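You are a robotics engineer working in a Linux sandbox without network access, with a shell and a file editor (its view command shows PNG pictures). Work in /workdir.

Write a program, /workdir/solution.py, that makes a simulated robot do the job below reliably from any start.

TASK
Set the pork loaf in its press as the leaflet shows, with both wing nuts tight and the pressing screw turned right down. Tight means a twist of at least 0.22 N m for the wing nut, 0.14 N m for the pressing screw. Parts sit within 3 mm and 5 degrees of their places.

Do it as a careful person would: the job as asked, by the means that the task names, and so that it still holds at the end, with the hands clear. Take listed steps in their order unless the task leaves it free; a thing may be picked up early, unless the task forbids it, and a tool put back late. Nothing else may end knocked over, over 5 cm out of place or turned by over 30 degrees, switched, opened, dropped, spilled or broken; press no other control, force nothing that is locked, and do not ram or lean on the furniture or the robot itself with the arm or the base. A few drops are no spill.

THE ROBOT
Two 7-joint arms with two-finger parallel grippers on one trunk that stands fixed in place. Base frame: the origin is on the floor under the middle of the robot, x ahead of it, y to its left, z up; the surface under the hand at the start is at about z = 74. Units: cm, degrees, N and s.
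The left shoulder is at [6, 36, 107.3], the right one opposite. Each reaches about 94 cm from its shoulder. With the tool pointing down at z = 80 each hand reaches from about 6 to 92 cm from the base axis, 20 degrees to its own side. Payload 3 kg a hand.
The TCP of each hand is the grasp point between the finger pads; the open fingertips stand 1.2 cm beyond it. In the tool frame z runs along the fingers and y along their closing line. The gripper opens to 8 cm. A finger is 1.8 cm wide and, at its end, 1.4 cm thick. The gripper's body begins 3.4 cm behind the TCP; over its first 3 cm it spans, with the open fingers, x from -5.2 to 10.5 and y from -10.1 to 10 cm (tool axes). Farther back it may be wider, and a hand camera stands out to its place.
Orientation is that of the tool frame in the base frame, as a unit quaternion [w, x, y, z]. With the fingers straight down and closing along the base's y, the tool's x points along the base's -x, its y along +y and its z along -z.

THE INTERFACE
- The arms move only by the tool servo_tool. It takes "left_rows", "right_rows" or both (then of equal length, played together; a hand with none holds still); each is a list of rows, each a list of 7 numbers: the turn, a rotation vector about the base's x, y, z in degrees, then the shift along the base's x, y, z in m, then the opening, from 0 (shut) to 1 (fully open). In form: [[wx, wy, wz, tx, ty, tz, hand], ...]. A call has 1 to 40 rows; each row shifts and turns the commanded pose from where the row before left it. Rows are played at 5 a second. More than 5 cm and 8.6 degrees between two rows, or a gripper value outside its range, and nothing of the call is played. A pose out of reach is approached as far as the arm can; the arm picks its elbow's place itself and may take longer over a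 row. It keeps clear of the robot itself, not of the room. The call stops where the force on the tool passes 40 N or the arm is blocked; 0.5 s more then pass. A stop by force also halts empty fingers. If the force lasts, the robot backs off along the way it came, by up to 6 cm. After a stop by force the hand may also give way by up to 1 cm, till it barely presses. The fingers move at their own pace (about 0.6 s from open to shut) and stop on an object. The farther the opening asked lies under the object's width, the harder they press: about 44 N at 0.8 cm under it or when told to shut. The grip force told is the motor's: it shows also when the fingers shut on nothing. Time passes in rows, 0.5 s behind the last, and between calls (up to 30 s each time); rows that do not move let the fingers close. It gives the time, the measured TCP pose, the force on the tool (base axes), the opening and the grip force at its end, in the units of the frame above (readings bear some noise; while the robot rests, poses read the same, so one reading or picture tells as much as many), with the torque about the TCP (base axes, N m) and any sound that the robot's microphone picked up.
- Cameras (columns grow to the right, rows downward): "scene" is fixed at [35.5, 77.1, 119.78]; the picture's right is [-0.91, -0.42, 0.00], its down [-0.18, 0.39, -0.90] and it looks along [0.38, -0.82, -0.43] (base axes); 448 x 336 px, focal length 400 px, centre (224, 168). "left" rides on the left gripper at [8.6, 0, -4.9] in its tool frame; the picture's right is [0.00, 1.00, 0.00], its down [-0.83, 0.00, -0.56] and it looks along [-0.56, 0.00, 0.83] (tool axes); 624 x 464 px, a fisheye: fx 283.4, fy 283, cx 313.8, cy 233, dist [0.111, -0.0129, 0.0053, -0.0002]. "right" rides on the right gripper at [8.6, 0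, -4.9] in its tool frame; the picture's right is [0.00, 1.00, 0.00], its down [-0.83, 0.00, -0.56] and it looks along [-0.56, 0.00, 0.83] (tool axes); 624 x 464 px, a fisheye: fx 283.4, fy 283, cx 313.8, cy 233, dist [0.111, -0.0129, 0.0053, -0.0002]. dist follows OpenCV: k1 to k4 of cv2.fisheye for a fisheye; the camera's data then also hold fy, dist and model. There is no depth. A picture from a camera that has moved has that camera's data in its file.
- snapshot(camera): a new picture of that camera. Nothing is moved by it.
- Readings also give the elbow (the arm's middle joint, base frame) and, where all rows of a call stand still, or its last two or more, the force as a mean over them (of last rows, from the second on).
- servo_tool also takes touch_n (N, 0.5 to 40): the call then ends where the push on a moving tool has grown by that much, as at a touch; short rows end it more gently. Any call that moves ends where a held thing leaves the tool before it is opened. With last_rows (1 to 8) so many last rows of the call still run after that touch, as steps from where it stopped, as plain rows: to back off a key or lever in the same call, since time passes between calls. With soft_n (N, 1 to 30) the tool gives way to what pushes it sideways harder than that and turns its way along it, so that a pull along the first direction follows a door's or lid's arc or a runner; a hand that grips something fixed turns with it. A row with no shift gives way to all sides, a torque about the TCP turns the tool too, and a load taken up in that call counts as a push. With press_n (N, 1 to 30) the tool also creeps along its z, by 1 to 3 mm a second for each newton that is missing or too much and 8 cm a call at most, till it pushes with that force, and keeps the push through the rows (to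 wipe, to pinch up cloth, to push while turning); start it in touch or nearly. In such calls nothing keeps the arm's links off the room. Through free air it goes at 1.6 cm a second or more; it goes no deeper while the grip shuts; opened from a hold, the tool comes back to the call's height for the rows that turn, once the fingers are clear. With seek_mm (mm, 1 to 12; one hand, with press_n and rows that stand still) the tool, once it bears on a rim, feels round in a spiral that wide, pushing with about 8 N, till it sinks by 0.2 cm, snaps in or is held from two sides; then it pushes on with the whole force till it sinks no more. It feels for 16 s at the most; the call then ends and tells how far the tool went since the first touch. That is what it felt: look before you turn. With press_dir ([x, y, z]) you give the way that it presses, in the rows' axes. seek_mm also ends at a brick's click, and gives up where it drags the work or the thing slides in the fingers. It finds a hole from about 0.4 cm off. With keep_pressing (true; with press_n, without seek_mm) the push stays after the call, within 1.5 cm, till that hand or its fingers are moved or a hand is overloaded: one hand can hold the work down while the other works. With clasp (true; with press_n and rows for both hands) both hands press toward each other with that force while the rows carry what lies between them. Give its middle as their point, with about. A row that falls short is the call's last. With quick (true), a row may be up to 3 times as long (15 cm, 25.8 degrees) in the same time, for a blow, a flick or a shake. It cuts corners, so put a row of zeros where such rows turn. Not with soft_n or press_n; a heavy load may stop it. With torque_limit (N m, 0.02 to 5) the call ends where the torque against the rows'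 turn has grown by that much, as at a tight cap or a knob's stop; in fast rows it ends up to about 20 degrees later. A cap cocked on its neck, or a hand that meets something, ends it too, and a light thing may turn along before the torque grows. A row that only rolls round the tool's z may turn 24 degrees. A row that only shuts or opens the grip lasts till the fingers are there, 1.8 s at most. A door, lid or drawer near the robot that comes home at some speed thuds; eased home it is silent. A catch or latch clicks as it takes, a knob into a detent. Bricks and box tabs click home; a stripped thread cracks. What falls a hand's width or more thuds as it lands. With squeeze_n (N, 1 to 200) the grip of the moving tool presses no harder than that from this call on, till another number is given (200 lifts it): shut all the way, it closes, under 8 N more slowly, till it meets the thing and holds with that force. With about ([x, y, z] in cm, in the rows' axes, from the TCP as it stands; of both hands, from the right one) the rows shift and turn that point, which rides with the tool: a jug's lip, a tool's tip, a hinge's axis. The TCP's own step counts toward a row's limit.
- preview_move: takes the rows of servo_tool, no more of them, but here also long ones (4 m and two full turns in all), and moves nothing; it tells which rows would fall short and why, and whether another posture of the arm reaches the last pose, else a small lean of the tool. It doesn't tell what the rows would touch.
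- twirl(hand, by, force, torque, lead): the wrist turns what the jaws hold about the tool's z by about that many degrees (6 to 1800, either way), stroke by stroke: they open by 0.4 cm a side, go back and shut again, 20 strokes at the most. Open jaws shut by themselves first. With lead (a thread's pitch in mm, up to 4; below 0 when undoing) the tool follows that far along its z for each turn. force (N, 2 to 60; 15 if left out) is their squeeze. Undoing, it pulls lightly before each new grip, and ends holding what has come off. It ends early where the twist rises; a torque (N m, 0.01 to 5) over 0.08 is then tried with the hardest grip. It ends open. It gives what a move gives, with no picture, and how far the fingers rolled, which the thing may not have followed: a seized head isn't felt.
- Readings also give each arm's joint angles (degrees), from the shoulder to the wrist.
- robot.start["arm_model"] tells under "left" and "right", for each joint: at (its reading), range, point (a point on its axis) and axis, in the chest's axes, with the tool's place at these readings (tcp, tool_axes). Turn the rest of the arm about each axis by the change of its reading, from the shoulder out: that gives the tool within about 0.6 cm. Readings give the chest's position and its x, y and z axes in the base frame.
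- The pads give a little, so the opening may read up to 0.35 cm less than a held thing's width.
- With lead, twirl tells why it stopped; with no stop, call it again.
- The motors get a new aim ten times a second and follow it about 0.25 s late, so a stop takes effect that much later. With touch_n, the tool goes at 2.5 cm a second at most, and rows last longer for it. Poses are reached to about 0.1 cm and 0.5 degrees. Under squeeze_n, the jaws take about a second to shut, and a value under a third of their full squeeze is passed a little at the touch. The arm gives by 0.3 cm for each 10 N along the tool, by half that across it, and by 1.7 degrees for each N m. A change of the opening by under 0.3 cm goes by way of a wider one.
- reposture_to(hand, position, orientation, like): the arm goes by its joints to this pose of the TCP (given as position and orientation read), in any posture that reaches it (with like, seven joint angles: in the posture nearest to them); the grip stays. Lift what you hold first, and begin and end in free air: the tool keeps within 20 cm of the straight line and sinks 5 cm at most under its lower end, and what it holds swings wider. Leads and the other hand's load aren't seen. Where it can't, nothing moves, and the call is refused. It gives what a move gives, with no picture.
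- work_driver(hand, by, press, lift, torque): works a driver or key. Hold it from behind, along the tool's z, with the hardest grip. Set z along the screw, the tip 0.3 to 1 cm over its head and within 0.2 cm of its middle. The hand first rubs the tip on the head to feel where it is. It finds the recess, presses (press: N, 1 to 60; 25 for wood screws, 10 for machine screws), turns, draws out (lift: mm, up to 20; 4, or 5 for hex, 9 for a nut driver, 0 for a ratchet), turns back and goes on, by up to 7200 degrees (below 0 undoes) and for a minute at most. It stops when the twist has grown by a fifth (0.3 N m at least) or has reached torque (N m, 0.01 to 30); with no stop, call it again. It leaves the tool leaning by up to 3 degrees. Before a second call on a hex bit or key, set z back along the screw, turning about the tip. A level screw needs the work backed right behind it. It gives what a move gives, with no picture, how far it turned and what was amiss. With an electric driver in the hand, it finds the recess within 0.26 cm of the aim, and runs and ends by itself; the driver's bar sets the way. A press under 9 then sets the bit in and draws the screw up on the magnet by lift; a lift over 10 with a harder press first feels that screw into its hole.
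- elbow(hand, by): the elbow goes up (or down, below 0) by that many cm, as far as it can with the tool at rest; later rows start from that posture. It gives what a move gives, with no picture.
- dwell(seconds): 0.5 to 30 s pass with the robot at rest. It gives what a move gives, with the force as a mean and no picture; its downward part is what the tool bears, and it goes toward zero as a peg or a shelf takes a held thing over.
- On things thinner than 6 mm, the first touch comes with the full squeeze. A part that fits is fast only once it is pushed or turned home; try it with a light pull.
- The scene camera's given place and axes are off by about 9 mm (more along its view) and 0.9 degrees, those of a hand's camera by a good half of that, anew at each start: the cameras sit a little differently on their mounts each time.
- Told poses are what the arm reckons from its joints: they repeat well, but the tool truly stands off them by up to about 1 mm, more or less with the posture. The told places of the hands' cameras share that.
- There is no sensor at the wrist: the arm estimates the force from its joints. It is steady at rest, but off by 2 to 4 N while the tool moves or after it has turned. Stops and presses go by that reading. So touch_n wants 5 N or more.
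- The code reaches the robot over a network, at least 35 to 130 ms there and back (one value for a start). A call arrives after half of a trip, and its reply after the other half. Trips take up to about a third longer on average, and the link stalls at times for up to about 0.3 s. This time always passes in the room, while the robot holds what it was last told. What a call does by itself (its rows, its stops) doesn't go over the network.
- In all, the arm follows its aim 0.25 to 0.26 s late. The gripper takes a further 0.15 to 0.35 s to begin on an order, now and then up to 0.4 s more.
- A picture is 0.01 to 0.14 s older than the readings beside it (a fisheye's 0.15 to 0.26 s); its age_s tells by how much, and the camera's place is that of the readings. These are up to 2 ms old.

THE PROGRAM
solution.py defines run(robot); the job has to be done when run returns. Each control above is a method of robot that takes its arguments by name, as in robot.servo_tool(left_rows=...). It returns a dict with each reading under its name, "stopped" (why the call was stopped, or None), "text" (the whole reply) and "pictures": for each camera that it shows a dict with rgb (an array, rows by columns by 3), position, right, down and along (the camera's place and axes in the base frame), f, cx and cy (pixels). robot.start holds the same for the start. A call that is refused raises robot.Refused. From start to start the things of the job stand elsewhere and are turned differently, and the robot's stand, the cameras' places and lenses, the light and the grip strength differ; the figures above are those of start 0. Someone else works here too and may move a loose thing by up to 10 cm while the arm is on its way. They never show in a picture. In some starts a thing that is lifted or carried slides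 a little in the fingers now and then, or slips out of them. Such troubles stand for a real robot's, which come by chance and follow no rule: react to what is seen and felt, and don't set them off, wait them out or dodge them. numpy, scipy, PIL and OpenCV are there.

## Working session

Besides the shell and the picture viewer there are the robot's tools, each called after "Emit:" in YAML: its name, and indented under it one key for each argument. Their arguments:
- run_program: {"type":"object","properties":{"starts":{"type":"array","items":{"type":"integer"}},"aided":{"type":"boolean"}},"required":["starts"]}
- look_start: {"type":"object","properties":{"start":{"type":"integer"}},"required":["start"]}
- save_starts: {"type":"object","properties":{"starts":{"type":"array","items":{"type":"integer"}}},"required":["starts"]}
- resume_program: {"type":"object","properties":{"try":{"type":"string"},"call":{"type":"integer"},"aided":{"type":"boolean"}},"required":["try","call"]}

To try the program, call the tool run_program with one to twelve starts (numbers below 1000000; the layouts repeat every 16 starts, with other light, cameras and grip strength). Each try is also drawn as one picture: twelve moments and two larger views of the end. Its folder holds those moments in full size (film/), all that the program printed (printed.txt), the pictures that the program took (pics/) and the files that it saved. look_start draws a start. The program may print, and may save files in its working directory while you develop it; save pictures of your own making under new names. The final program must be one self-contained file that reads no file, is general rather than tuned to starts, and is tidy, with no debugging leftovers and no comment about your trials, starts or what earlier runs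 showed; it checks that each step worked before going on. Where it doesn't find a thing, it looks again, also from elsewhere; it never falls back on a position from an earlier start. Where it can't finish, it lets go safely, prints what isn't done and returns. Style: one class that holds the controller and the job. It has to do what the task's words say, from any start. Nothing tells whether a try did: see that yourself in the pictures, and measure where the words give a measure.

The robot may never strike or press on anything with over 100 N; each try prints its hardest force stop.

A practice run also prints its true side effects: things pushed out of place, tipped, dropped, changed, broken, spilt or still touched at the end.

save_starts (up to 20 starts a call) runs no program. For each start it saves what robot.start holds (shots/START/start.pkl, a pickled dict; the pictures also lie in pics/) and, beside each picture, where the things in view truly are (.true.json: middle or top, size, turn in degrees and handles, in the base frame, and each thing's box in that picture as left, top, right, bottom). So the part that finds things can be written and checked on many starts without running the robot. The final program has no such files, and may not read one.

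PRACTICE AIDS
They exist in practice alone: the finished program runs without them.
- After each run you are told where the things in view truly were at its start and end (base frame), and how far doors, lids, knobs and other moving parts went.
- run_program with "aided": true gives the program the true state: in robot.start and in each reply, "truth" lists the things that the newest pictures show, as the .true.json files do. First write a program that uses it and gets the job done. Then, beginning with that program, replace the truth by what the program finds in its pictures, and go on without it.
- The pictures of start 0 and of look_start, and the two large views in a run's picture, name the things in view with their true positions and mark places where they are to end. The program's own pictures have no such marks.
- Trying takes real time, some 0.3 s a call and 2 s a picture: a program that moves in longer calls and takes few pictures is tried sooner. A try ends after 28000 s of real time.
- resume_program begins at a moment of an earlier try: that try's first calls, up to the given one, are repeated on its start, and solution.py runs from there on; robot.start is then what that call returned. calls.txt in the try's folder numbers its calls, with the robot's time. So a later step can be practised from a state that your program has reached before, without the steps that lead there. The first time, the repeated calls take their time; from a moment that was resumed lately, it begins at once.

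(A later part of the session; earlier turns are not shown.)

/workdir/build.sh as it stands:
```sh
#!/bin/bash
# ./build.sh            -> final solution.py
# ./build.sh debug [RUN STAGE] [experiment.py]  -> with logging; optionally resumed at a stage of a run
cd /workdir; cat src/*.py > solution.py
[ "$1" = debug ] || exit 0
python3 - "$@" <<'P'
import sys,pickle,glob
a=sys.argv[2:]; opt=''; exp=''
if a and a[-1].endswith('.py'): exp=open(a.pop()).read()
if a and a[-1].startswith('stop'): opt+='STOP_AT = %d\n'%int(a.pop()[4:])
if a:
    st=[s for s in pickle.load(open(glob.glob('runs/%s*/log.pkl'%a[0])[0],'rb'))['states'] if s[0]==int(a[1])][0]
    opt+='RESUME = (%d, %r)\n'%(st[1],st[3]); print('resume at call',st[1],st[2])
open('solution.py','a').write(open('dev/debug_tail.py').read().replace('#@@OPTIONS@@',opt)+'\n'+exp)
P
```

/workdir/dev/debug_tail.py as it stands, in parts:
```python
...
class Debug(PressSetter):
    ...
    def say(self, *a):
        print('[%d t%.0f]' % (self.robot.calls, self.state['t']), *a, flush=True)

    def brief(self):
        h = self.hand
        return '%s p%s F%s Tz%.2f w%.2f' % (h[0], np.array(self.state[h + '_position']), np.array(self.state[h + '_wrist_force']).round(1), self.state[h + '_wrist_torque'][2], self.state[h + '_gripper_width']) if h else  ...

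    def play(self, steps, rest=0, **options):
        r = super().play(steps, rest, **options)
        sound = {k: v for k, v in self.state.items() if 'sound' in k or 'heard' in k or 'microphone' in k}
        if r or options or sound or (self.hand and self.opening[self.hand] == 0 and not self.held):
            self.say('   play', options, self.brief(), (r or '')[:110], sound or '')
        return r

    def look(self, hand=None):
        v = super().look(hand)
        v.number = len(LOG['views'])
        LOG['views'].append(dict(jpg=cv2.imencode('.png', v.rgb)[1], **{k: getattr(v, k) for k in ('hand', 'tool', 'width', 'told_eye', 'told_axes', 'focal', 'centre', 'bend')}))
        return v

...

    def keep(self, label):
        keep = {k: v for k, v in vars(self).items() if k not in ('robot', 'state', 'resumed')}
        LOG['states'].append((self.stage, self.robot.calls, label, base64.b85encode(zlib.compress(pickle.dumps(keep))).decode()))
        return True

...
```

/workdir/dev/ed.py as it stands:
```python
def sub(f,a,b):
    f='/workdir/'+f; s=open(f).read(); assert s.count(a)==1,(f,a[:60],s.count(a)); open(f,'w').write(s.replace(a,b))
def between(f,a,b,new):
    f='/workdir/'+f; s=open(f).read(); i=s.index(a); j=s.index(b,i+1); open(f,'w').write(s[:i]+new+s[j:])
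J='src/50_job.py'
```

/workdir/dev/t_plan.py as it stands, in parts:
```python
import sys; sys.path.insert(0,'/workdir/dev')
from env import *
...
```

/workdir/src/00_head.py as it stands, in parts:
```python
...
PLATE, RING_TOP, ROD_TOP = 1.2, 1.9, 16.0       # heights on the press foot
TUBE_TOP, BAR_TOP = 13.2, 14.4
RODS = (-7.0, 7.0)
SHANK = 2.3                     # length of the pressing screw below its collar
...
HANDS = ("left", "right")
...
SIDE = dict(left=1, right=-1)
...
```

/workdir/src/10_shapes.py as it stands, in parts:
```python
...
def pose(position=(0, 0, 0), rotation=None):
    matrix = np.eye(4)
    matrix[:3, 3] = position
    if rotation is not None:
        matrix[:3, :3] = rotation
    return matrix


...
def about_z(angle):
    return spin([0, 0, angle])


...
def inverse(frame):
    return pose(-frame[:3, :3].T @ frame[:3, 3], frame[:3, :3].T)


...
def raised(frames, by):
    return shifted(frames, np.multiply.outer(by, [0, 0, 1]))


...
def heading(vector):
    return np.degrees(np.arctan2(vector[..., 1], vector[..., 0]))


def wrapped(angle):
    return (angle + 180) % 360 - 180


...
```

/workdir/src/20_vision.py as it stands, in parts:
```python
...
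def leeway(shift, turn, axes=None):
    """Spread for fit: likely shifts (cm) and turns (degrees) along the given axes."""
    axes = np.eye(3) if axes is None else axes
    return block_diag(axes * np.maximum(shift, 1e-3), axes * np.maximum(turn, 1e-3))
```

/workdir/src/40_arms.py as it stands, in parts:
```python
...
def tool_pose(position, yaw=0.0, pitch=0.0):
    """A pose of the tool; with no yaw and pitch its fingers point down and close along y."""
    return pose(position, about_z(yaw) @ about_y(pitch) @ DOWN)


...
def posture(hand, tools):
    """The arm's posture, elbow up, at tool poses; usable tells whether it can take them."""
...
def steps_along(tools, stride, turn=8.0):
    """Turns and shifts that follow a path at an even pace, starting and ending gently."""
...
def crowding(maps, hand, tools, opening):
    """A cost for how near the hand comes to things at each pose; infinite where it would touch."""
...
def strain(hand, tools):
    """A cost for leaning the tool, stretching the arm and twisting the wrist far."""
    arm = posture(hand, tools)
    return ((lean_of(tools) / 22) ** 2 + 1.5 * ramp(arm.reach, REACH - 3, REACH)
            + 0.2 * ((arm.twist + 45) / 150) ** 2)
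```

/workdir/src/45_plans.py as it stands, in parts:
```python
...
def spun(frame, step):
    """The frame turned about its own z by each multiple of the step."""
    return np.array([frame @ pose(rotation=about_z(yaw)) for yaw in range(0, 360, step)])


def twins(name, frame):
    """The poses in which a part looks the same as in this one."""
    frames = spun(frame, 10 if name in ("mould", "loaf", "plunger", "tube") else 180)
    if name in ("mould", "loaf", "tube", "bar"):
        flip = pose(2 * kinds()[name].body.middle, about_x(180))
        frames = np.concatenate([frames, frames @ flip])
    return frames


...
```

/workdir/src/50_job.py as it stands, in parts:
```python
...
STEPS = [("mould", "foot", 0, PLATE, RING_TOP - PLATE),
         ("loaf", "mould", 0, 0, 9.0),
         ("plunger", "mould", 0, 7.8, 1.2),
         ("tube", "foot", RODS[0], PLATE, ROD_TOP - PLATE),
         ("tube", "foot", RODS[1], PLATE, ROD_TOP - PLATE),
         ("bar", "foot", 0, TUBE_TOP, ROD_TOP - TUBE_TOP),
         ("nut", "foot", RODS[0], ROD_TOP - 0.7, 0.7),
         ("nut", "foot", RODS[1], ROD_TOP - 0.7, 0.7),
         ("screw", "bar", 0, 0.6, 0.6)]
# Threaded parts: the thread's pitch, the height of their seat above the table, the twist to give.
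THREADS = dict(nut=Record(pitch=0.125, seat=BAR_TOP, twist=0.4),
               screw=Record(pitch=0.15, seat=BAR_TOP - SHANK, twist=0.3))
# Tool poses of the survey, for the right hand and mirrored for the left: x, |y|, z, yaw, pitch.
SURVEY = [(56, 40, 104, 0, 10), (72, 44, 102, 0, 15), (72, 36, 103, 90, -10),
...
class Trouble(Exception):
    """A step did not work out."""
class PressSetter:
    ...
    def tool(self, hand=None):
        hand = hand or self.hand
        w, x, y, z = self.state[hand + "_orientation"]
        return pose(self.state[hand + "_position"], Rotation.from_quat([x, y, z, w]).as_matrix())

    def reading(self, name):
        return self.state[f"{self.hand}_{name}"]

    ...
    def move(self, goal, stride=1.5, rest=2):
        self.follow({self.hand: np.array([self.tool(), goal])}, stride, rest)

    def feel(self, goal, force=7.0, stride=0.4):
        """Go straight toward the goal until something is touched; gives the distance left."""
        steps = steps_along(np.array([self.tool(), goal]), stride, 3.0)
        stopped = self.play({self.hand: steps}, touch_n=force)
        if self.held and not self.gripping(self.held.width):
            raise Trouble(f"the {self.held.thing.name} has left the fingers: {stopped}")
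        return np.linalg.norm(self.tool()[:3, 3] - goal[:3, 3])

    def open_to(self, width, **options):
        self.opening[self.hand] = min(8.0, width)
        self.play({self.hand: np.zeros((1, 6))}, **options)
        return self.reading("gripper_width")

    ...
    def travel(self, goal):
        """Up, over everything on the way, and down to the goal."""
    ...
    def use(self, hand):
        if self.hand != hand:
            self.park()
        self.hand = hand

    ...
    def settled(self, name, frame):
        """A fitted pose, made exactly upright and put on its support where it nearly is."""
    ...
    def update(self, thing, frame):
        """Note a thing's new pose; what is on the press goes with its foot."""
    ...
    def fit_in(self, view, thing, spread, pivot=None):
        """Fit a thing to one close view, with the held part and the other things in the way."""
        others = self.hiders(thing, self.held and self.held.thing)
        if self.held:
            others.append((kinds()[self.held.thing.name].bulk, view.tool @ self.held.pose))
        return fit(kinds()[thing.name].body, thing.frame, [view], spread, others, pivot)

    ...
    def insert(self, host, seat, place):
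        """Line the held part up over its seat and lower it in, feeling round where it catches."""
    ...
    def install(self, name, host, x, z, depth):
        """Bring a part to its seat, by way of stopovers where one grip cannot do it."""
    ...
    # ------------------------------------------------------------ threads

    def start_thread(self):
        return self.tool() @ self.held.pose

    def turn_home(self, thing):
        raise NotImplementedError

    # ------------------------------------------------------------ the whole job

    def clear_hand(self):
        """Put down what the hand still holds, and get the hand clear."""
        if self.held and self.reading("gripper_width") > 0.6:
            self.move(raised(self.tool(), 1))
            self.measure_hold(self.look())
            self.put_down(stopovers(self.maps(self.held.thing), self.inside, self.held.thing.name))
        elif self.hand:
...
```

```bash
cd /workdir
python3 - <<'E'
import sys; sys.path.insert(0,'/workdir/dev')
from ed import *
between(J,'# Threaded parts','# Tool poses of the survey','''# Threaded parts: the pitch, the height of their seat on the foot, the tool's pose on them for
# turning, the width gripped and the opening that clears them, and the twist to give.
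THREADS = dict(nut=Record(pitch=0.125, seat=BAR_TOP, hold=tool_pose((0, 0, 1.95), 90), width=4.1,
                          opening=5.3, twist=0.4),
               screw=Record(pitch=0.15, seat=BAR_TOP - SHANK, hold=tool_pose((0, 0, 5.6)), width=1.4,
                            opening=6.3, twist=0.3))
''')
sub(J,'ROD_TOP - 0.7, 0.7),\n         ("nut", "foot", RODS[1], ROD_TOP - 0.7, 0.7)','ROD_TOP - 0.85, 0.85),\n         ("nut", "foot", RODS[1], ROD_TOP - 0.85, 0.85)')
between(J,'    def start_thread','    # ------------------------------------------------------------ the whole job','''    def roll(self, goal, angle, step, **options):
        """Roll the upright tool by an angle, to end in the goal pose; gives the angle rolled."""
        start, count = self.tool(), int(abs(angle) / step) + 1
        steps = np.tile([0, 0, angle / count, *(goal - start)[:3, 3] / count / 100], (count, 1))
        if not options:
            rolled = pose(goal[:3, 3], about_z(angle) @ start[:3, :3])
            steps = np.vstack([steps, steps_along(np.array([rolled, goal]), 1.0)])
        stopped = self.play({self.hand: steps}, **options)
        turn = heading(self.tool()[:3, 0]) - heading(start[:3, 0])
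        return angle / 2 + wrapped(turn - angle / 2), stopped

    def approach_thread(self, thing):
        """Bring an upright hand over a threaded part, the present one if it can turn it well."""
        thread, maps = THREADS[thing.name], self.maps(thing)
        sweep = spun(thing.frame, 15) @ thread.hold
        costs = {hand: (crowding(maps, hand, sweep, thread.opening) + strain(hand, sweep))[
            abs(posture(hand, sweep).twist + 45) < 110].max() + 3 * (hand != self.hand) for hand in HANDS}
        self.use(min(costs, key=costs.get))
        if costs[self.hand] == np.inf:
            raise Trouble(f"no hand has room to turn the {thing.name}")
        frames = spun(thing.frame, 180)
        thing.frame = frames[abs(self.stroke_left(frames @ thread.hold) - 110).argmin()]
        self.opening[self.hand] = thread.opening
        self.travel(raised(thing.frame @ thread.hold, 3.5))

    def stroke_left(self, tools):
        """How far the wrist can go on doing up from these poses, within its middle half turn."""
        return 90 + SIDE[self.hand] * (posture(self.hand, tools).twist + 45)

    def start_thread(self):
        return self.tool() @ self.held.pose

    def turn_home(self, thing):
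        """Turn a threaded part down, half a turn at a time, until it is tight."""
        thread = THREADS[thing.name]
        self.approach_thread(thing)
        found = self.fit_in(self.look(), thing, leeway([0.15, 0.15, 0.15], [0.3, 0.3, 5]))
        if found.score < 0.3:
            raise Trouble(f"the {thing.name} is not seen on its thread")
        thing.frame = self.settled(thing.name, found.frame)
        if self.feel(thing.frame @ thread.hold) > 0.3:
            raise Trouble(f"the hand met something on its way down to the {thing.name}")
        for stroke in range(60):
            if abs(self.open_to(0) - thread.width) > 0.4:
                raise Trouble(f"the fingers did not get hold of the {thing.name}")
            angle = max(10.0, self.stroke_left(self.tool()))
            goal = screwed(thing.frame, angle, thread.pitch) @ thread.hold
            angle, stopped = self.roll(goal, -angle, 15, torque_limit=0.5)
            thing.frame = screwed(thing.frame, -angle, thread.pitch)
            if stopped:
                return self.tighten(thing)
            self.open_to(thread.opening)
            thing.frame = thing.frame @ pose(rotation=about_z(180))
            self.roll(thing.frame @ thread.hold, 180, 23)

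''')
sub('src/45_plans.py','def twins(','''def screwed(frame, angle, pitch):
    """The frame after it is done up by an angle on a right-handed thread."""
    return frame @ pose((0, 0, -pitch * angle / 360), about_z(-angle))


def twins(''')
sub('dev/debug_tail.py','    def keep(','''    def roll(self, goal, angle, step, **o):
        r = super().roll(goal, angle, step, **o)
        if o: self.say('ROLL %.0f %.1f J7 %.0f' % (angle, r[0], self.reading('joint angles')[6]), 'goal', goal[:3, 3], self.brief(), 'STOP' if r[1] else '')
        return r

    def keep(''')
E
cat > dev/x_thread.py <<'E'
def EXPERIMENT(job):
    def T(): return job.reading('wrist_torque')[2]
    def yaw(): return heading(job.tool()[:3, 0])
    def J7(): return job.reading('joint angles')[6]
    def turn(deg, **o):
        y = yaw(); r = job.play({job.hand: np.array([[0, 0, deg, 0, 0, 0]])}, **o)
        job.say('TURN %.0f yaw %.1f->%.1f J7 %.0f' % (deg, y, yaw(), J7()), job.brief(), 'STOP' if r else '')
    def tighten(thing):
        turn(0, rest=2)
        for i in range(25):
            turn(-2, rest=1)
            if abs(T()) > limit + .15 or abs(J7() + 45) > 150: break
        turn(0, rest=5)
        job.open_to(THREADS[thing.name].opening); turn(0, rest=3)
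        thing.frame[:3, :3] = (job.tool() @ inverse(THREADS[thing.name].hold))[:3, :3]
        job.move(raised(job.tool(), 4)); v = job.look(); f = job.fit_in(v, thing, leeway([.1, .1, .15], [1, 1, 4])); job.say('final', f.frame[:3, 3], 'reckoned', thing.frame[:3, 3])
        job.update(job.foot, job.fit_in(v, job.foot, leeway([.3, .3, .05], [.2, .2, 3])).frame)
    job.tighten = tighten
    job.check_seated = lambda *a: None
    for step, limit in ((STEPS[6], 0.5), (STEPS[7], 1.0), (STEPS[8], 0.8)):
        job.stage += 1; job.keep('x')
        thing = job.install(*step); job.say('installed', thing.frame[:3, 3])
        job.stage += 1; job.keep('x')
        job.turn_home(thing)
E
./build.sh debug 010_start3 9 dev/x_thread.py
```

```text
resume at call 123 install nut
```

Emit:
resume_program:
  try: "010_start3"
  call: 123

```text
start 3: the program ran to its end; ended at 255 s after 0 calls; force stops 0; side effects: none; picture: runs/013_start3/film.png
truly, at the start (base frame, cm): press foot middle [63.6, -1.2, 82.0], turned -87.0 degrees; steel mould middle [79.9, 26.3, 79.3], turned -35.0 degrees; wrapped pork loaf middle [82.8, 40.5, 78.7], turned -155.0 degrees; press plunger middle [62.4, 33.6, 76.3], turned -147.0 degrees; cross bar middle [55.4, -33.8, 75.1], turned 126.0 degrees; spacer tube middle [66.2, 17.9, 80.8], turned -86.0 degrees; spacer tube middle [78.2, 18.7, 80.8], turned -86.0 degrees; wing nut middle [69.6, -34.1, 75.9], turned -154.0 degrees; wing nut middle [68.0, -47.7, 75.9], turned -102.0 degrees; pressing screw middle [54.7, -19.8, 77.0], turned 168.0 degrees; bamboo board middle [70.4, -33.9, 75.7], turned -80.0 degrees; bamboo board middle [71.5, 28.8, 75.9], turned -86.0 degrees
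truly, at the end (base frame, cm): press foot middle [63.6, -1.2, 82.0], turned -87.0 degrees; steel mould middle [63.6, -1.2, 79.7], turned -21.0 degrees; press plunger middle [63.6, -1.2, 84.5], turned -145.0 degrees; cross bar middle [63.6, -1.2, 87.8], turned -87.0 degrees; spacer tube middle [63.2, 5.8, 81.2], turned -101.0 degrees; spacer tube middle [64.0, -8.2, 81.2], turned -100.0 degrees; wing nut middle [69.6, -34.1, 75.9], turned -154.0 degrees; wing nut middle [68.0, -47.7, 75.9], turned -102.0 degrees; pressing screw middle [54.7, -19.8, 77.0], turned 168.0 degrees; leaflet middle [97.9, -4.7, 87.3], turned -92.0 degrees; bamboo board middle [71.5, 28.8, 75.9], turned -86.0 degrees; bamboo board middle [70.4, -33.9, 75.7], turned -80.0 degrees
Traceback (most recent call last):
  File "solution.py", line 1835, in run
    (EXPERIMENT if 'EXPERIMENT' in globals() else Debug.run)(job)
    ~~~~~~~~~~~~~~~~~~~~~~~~~~~~~~~~~~~~~~~~~~~~~~~~~~~~~~~~^^^^^
  File "solution.py", line 1862, in EXPERIMENT
    job.stage += 1; job.keep('x')
                    ~~~~~~~~^^^^^
  File "solution.py", line 1810, in keep
    LOG['states'].append((self.stage, self.robot.calls, label, base64.b85encode(zlib.compress(pickle.dumps(keep))).decode()))
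                                                                                              ~~~~~~~~~~~~^^^^^^
AttributeError: Can't get local object 'EXPERIMENT.<locals>.tighten'

[123 t255] end, cpu 0
```

```bash
cd /workdir && ls && wc -l src/*.py && cat build.sh
```

```text
build.sh
dev
pics
runs
shots
solution.py
src
start0
v
   34 src/00_head.py
  167 src/10_shapes.py
   99 src/15_parts.py
  178 src/20_vision.py
   59 src/25_calibration.py
  183 src/30_search.py
  187 src/40_arms.py
  207 src/45_plans.py
  610 src/50_job.py
 1724 total
#!/bin/bash
# ./build.sh            -> final solution.py
# ./build.sh debug [RUN STAGE] [experiment.py]  -> with logging; optionally resumed at a stage of a run
cd /workdir; cat src/*.py > solution.py
[ "$1" = debug ] || exit 0
python3 - "$@" <<'P'
import sys,pickle,glob
a=sys.argv[2:]; opt=''; exp=''
if a and a[-1].endswith('.py'): exp=open(a.pop()).read()
if a and a[-1].startswith('stop'): opt+='STOP_AT = %d\n'%int(a.pop()[4:])
if a:
    st=[s for s in pickle.load(open(glob.glob('runs/%s*/log.pkl'%a[0])[0],'rb'))['states'] if s[0]==int(a[1])][0]
    opt+='RESUME = (%d, %r)\n'%(st[1],st[3]); print('resume at call',st[1],st[2])
open('solution.py','a').write(open('dev/debug_tail.py').read().replace('#@@OPTIONS@@',opt)+'\n'+exp)
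P
```

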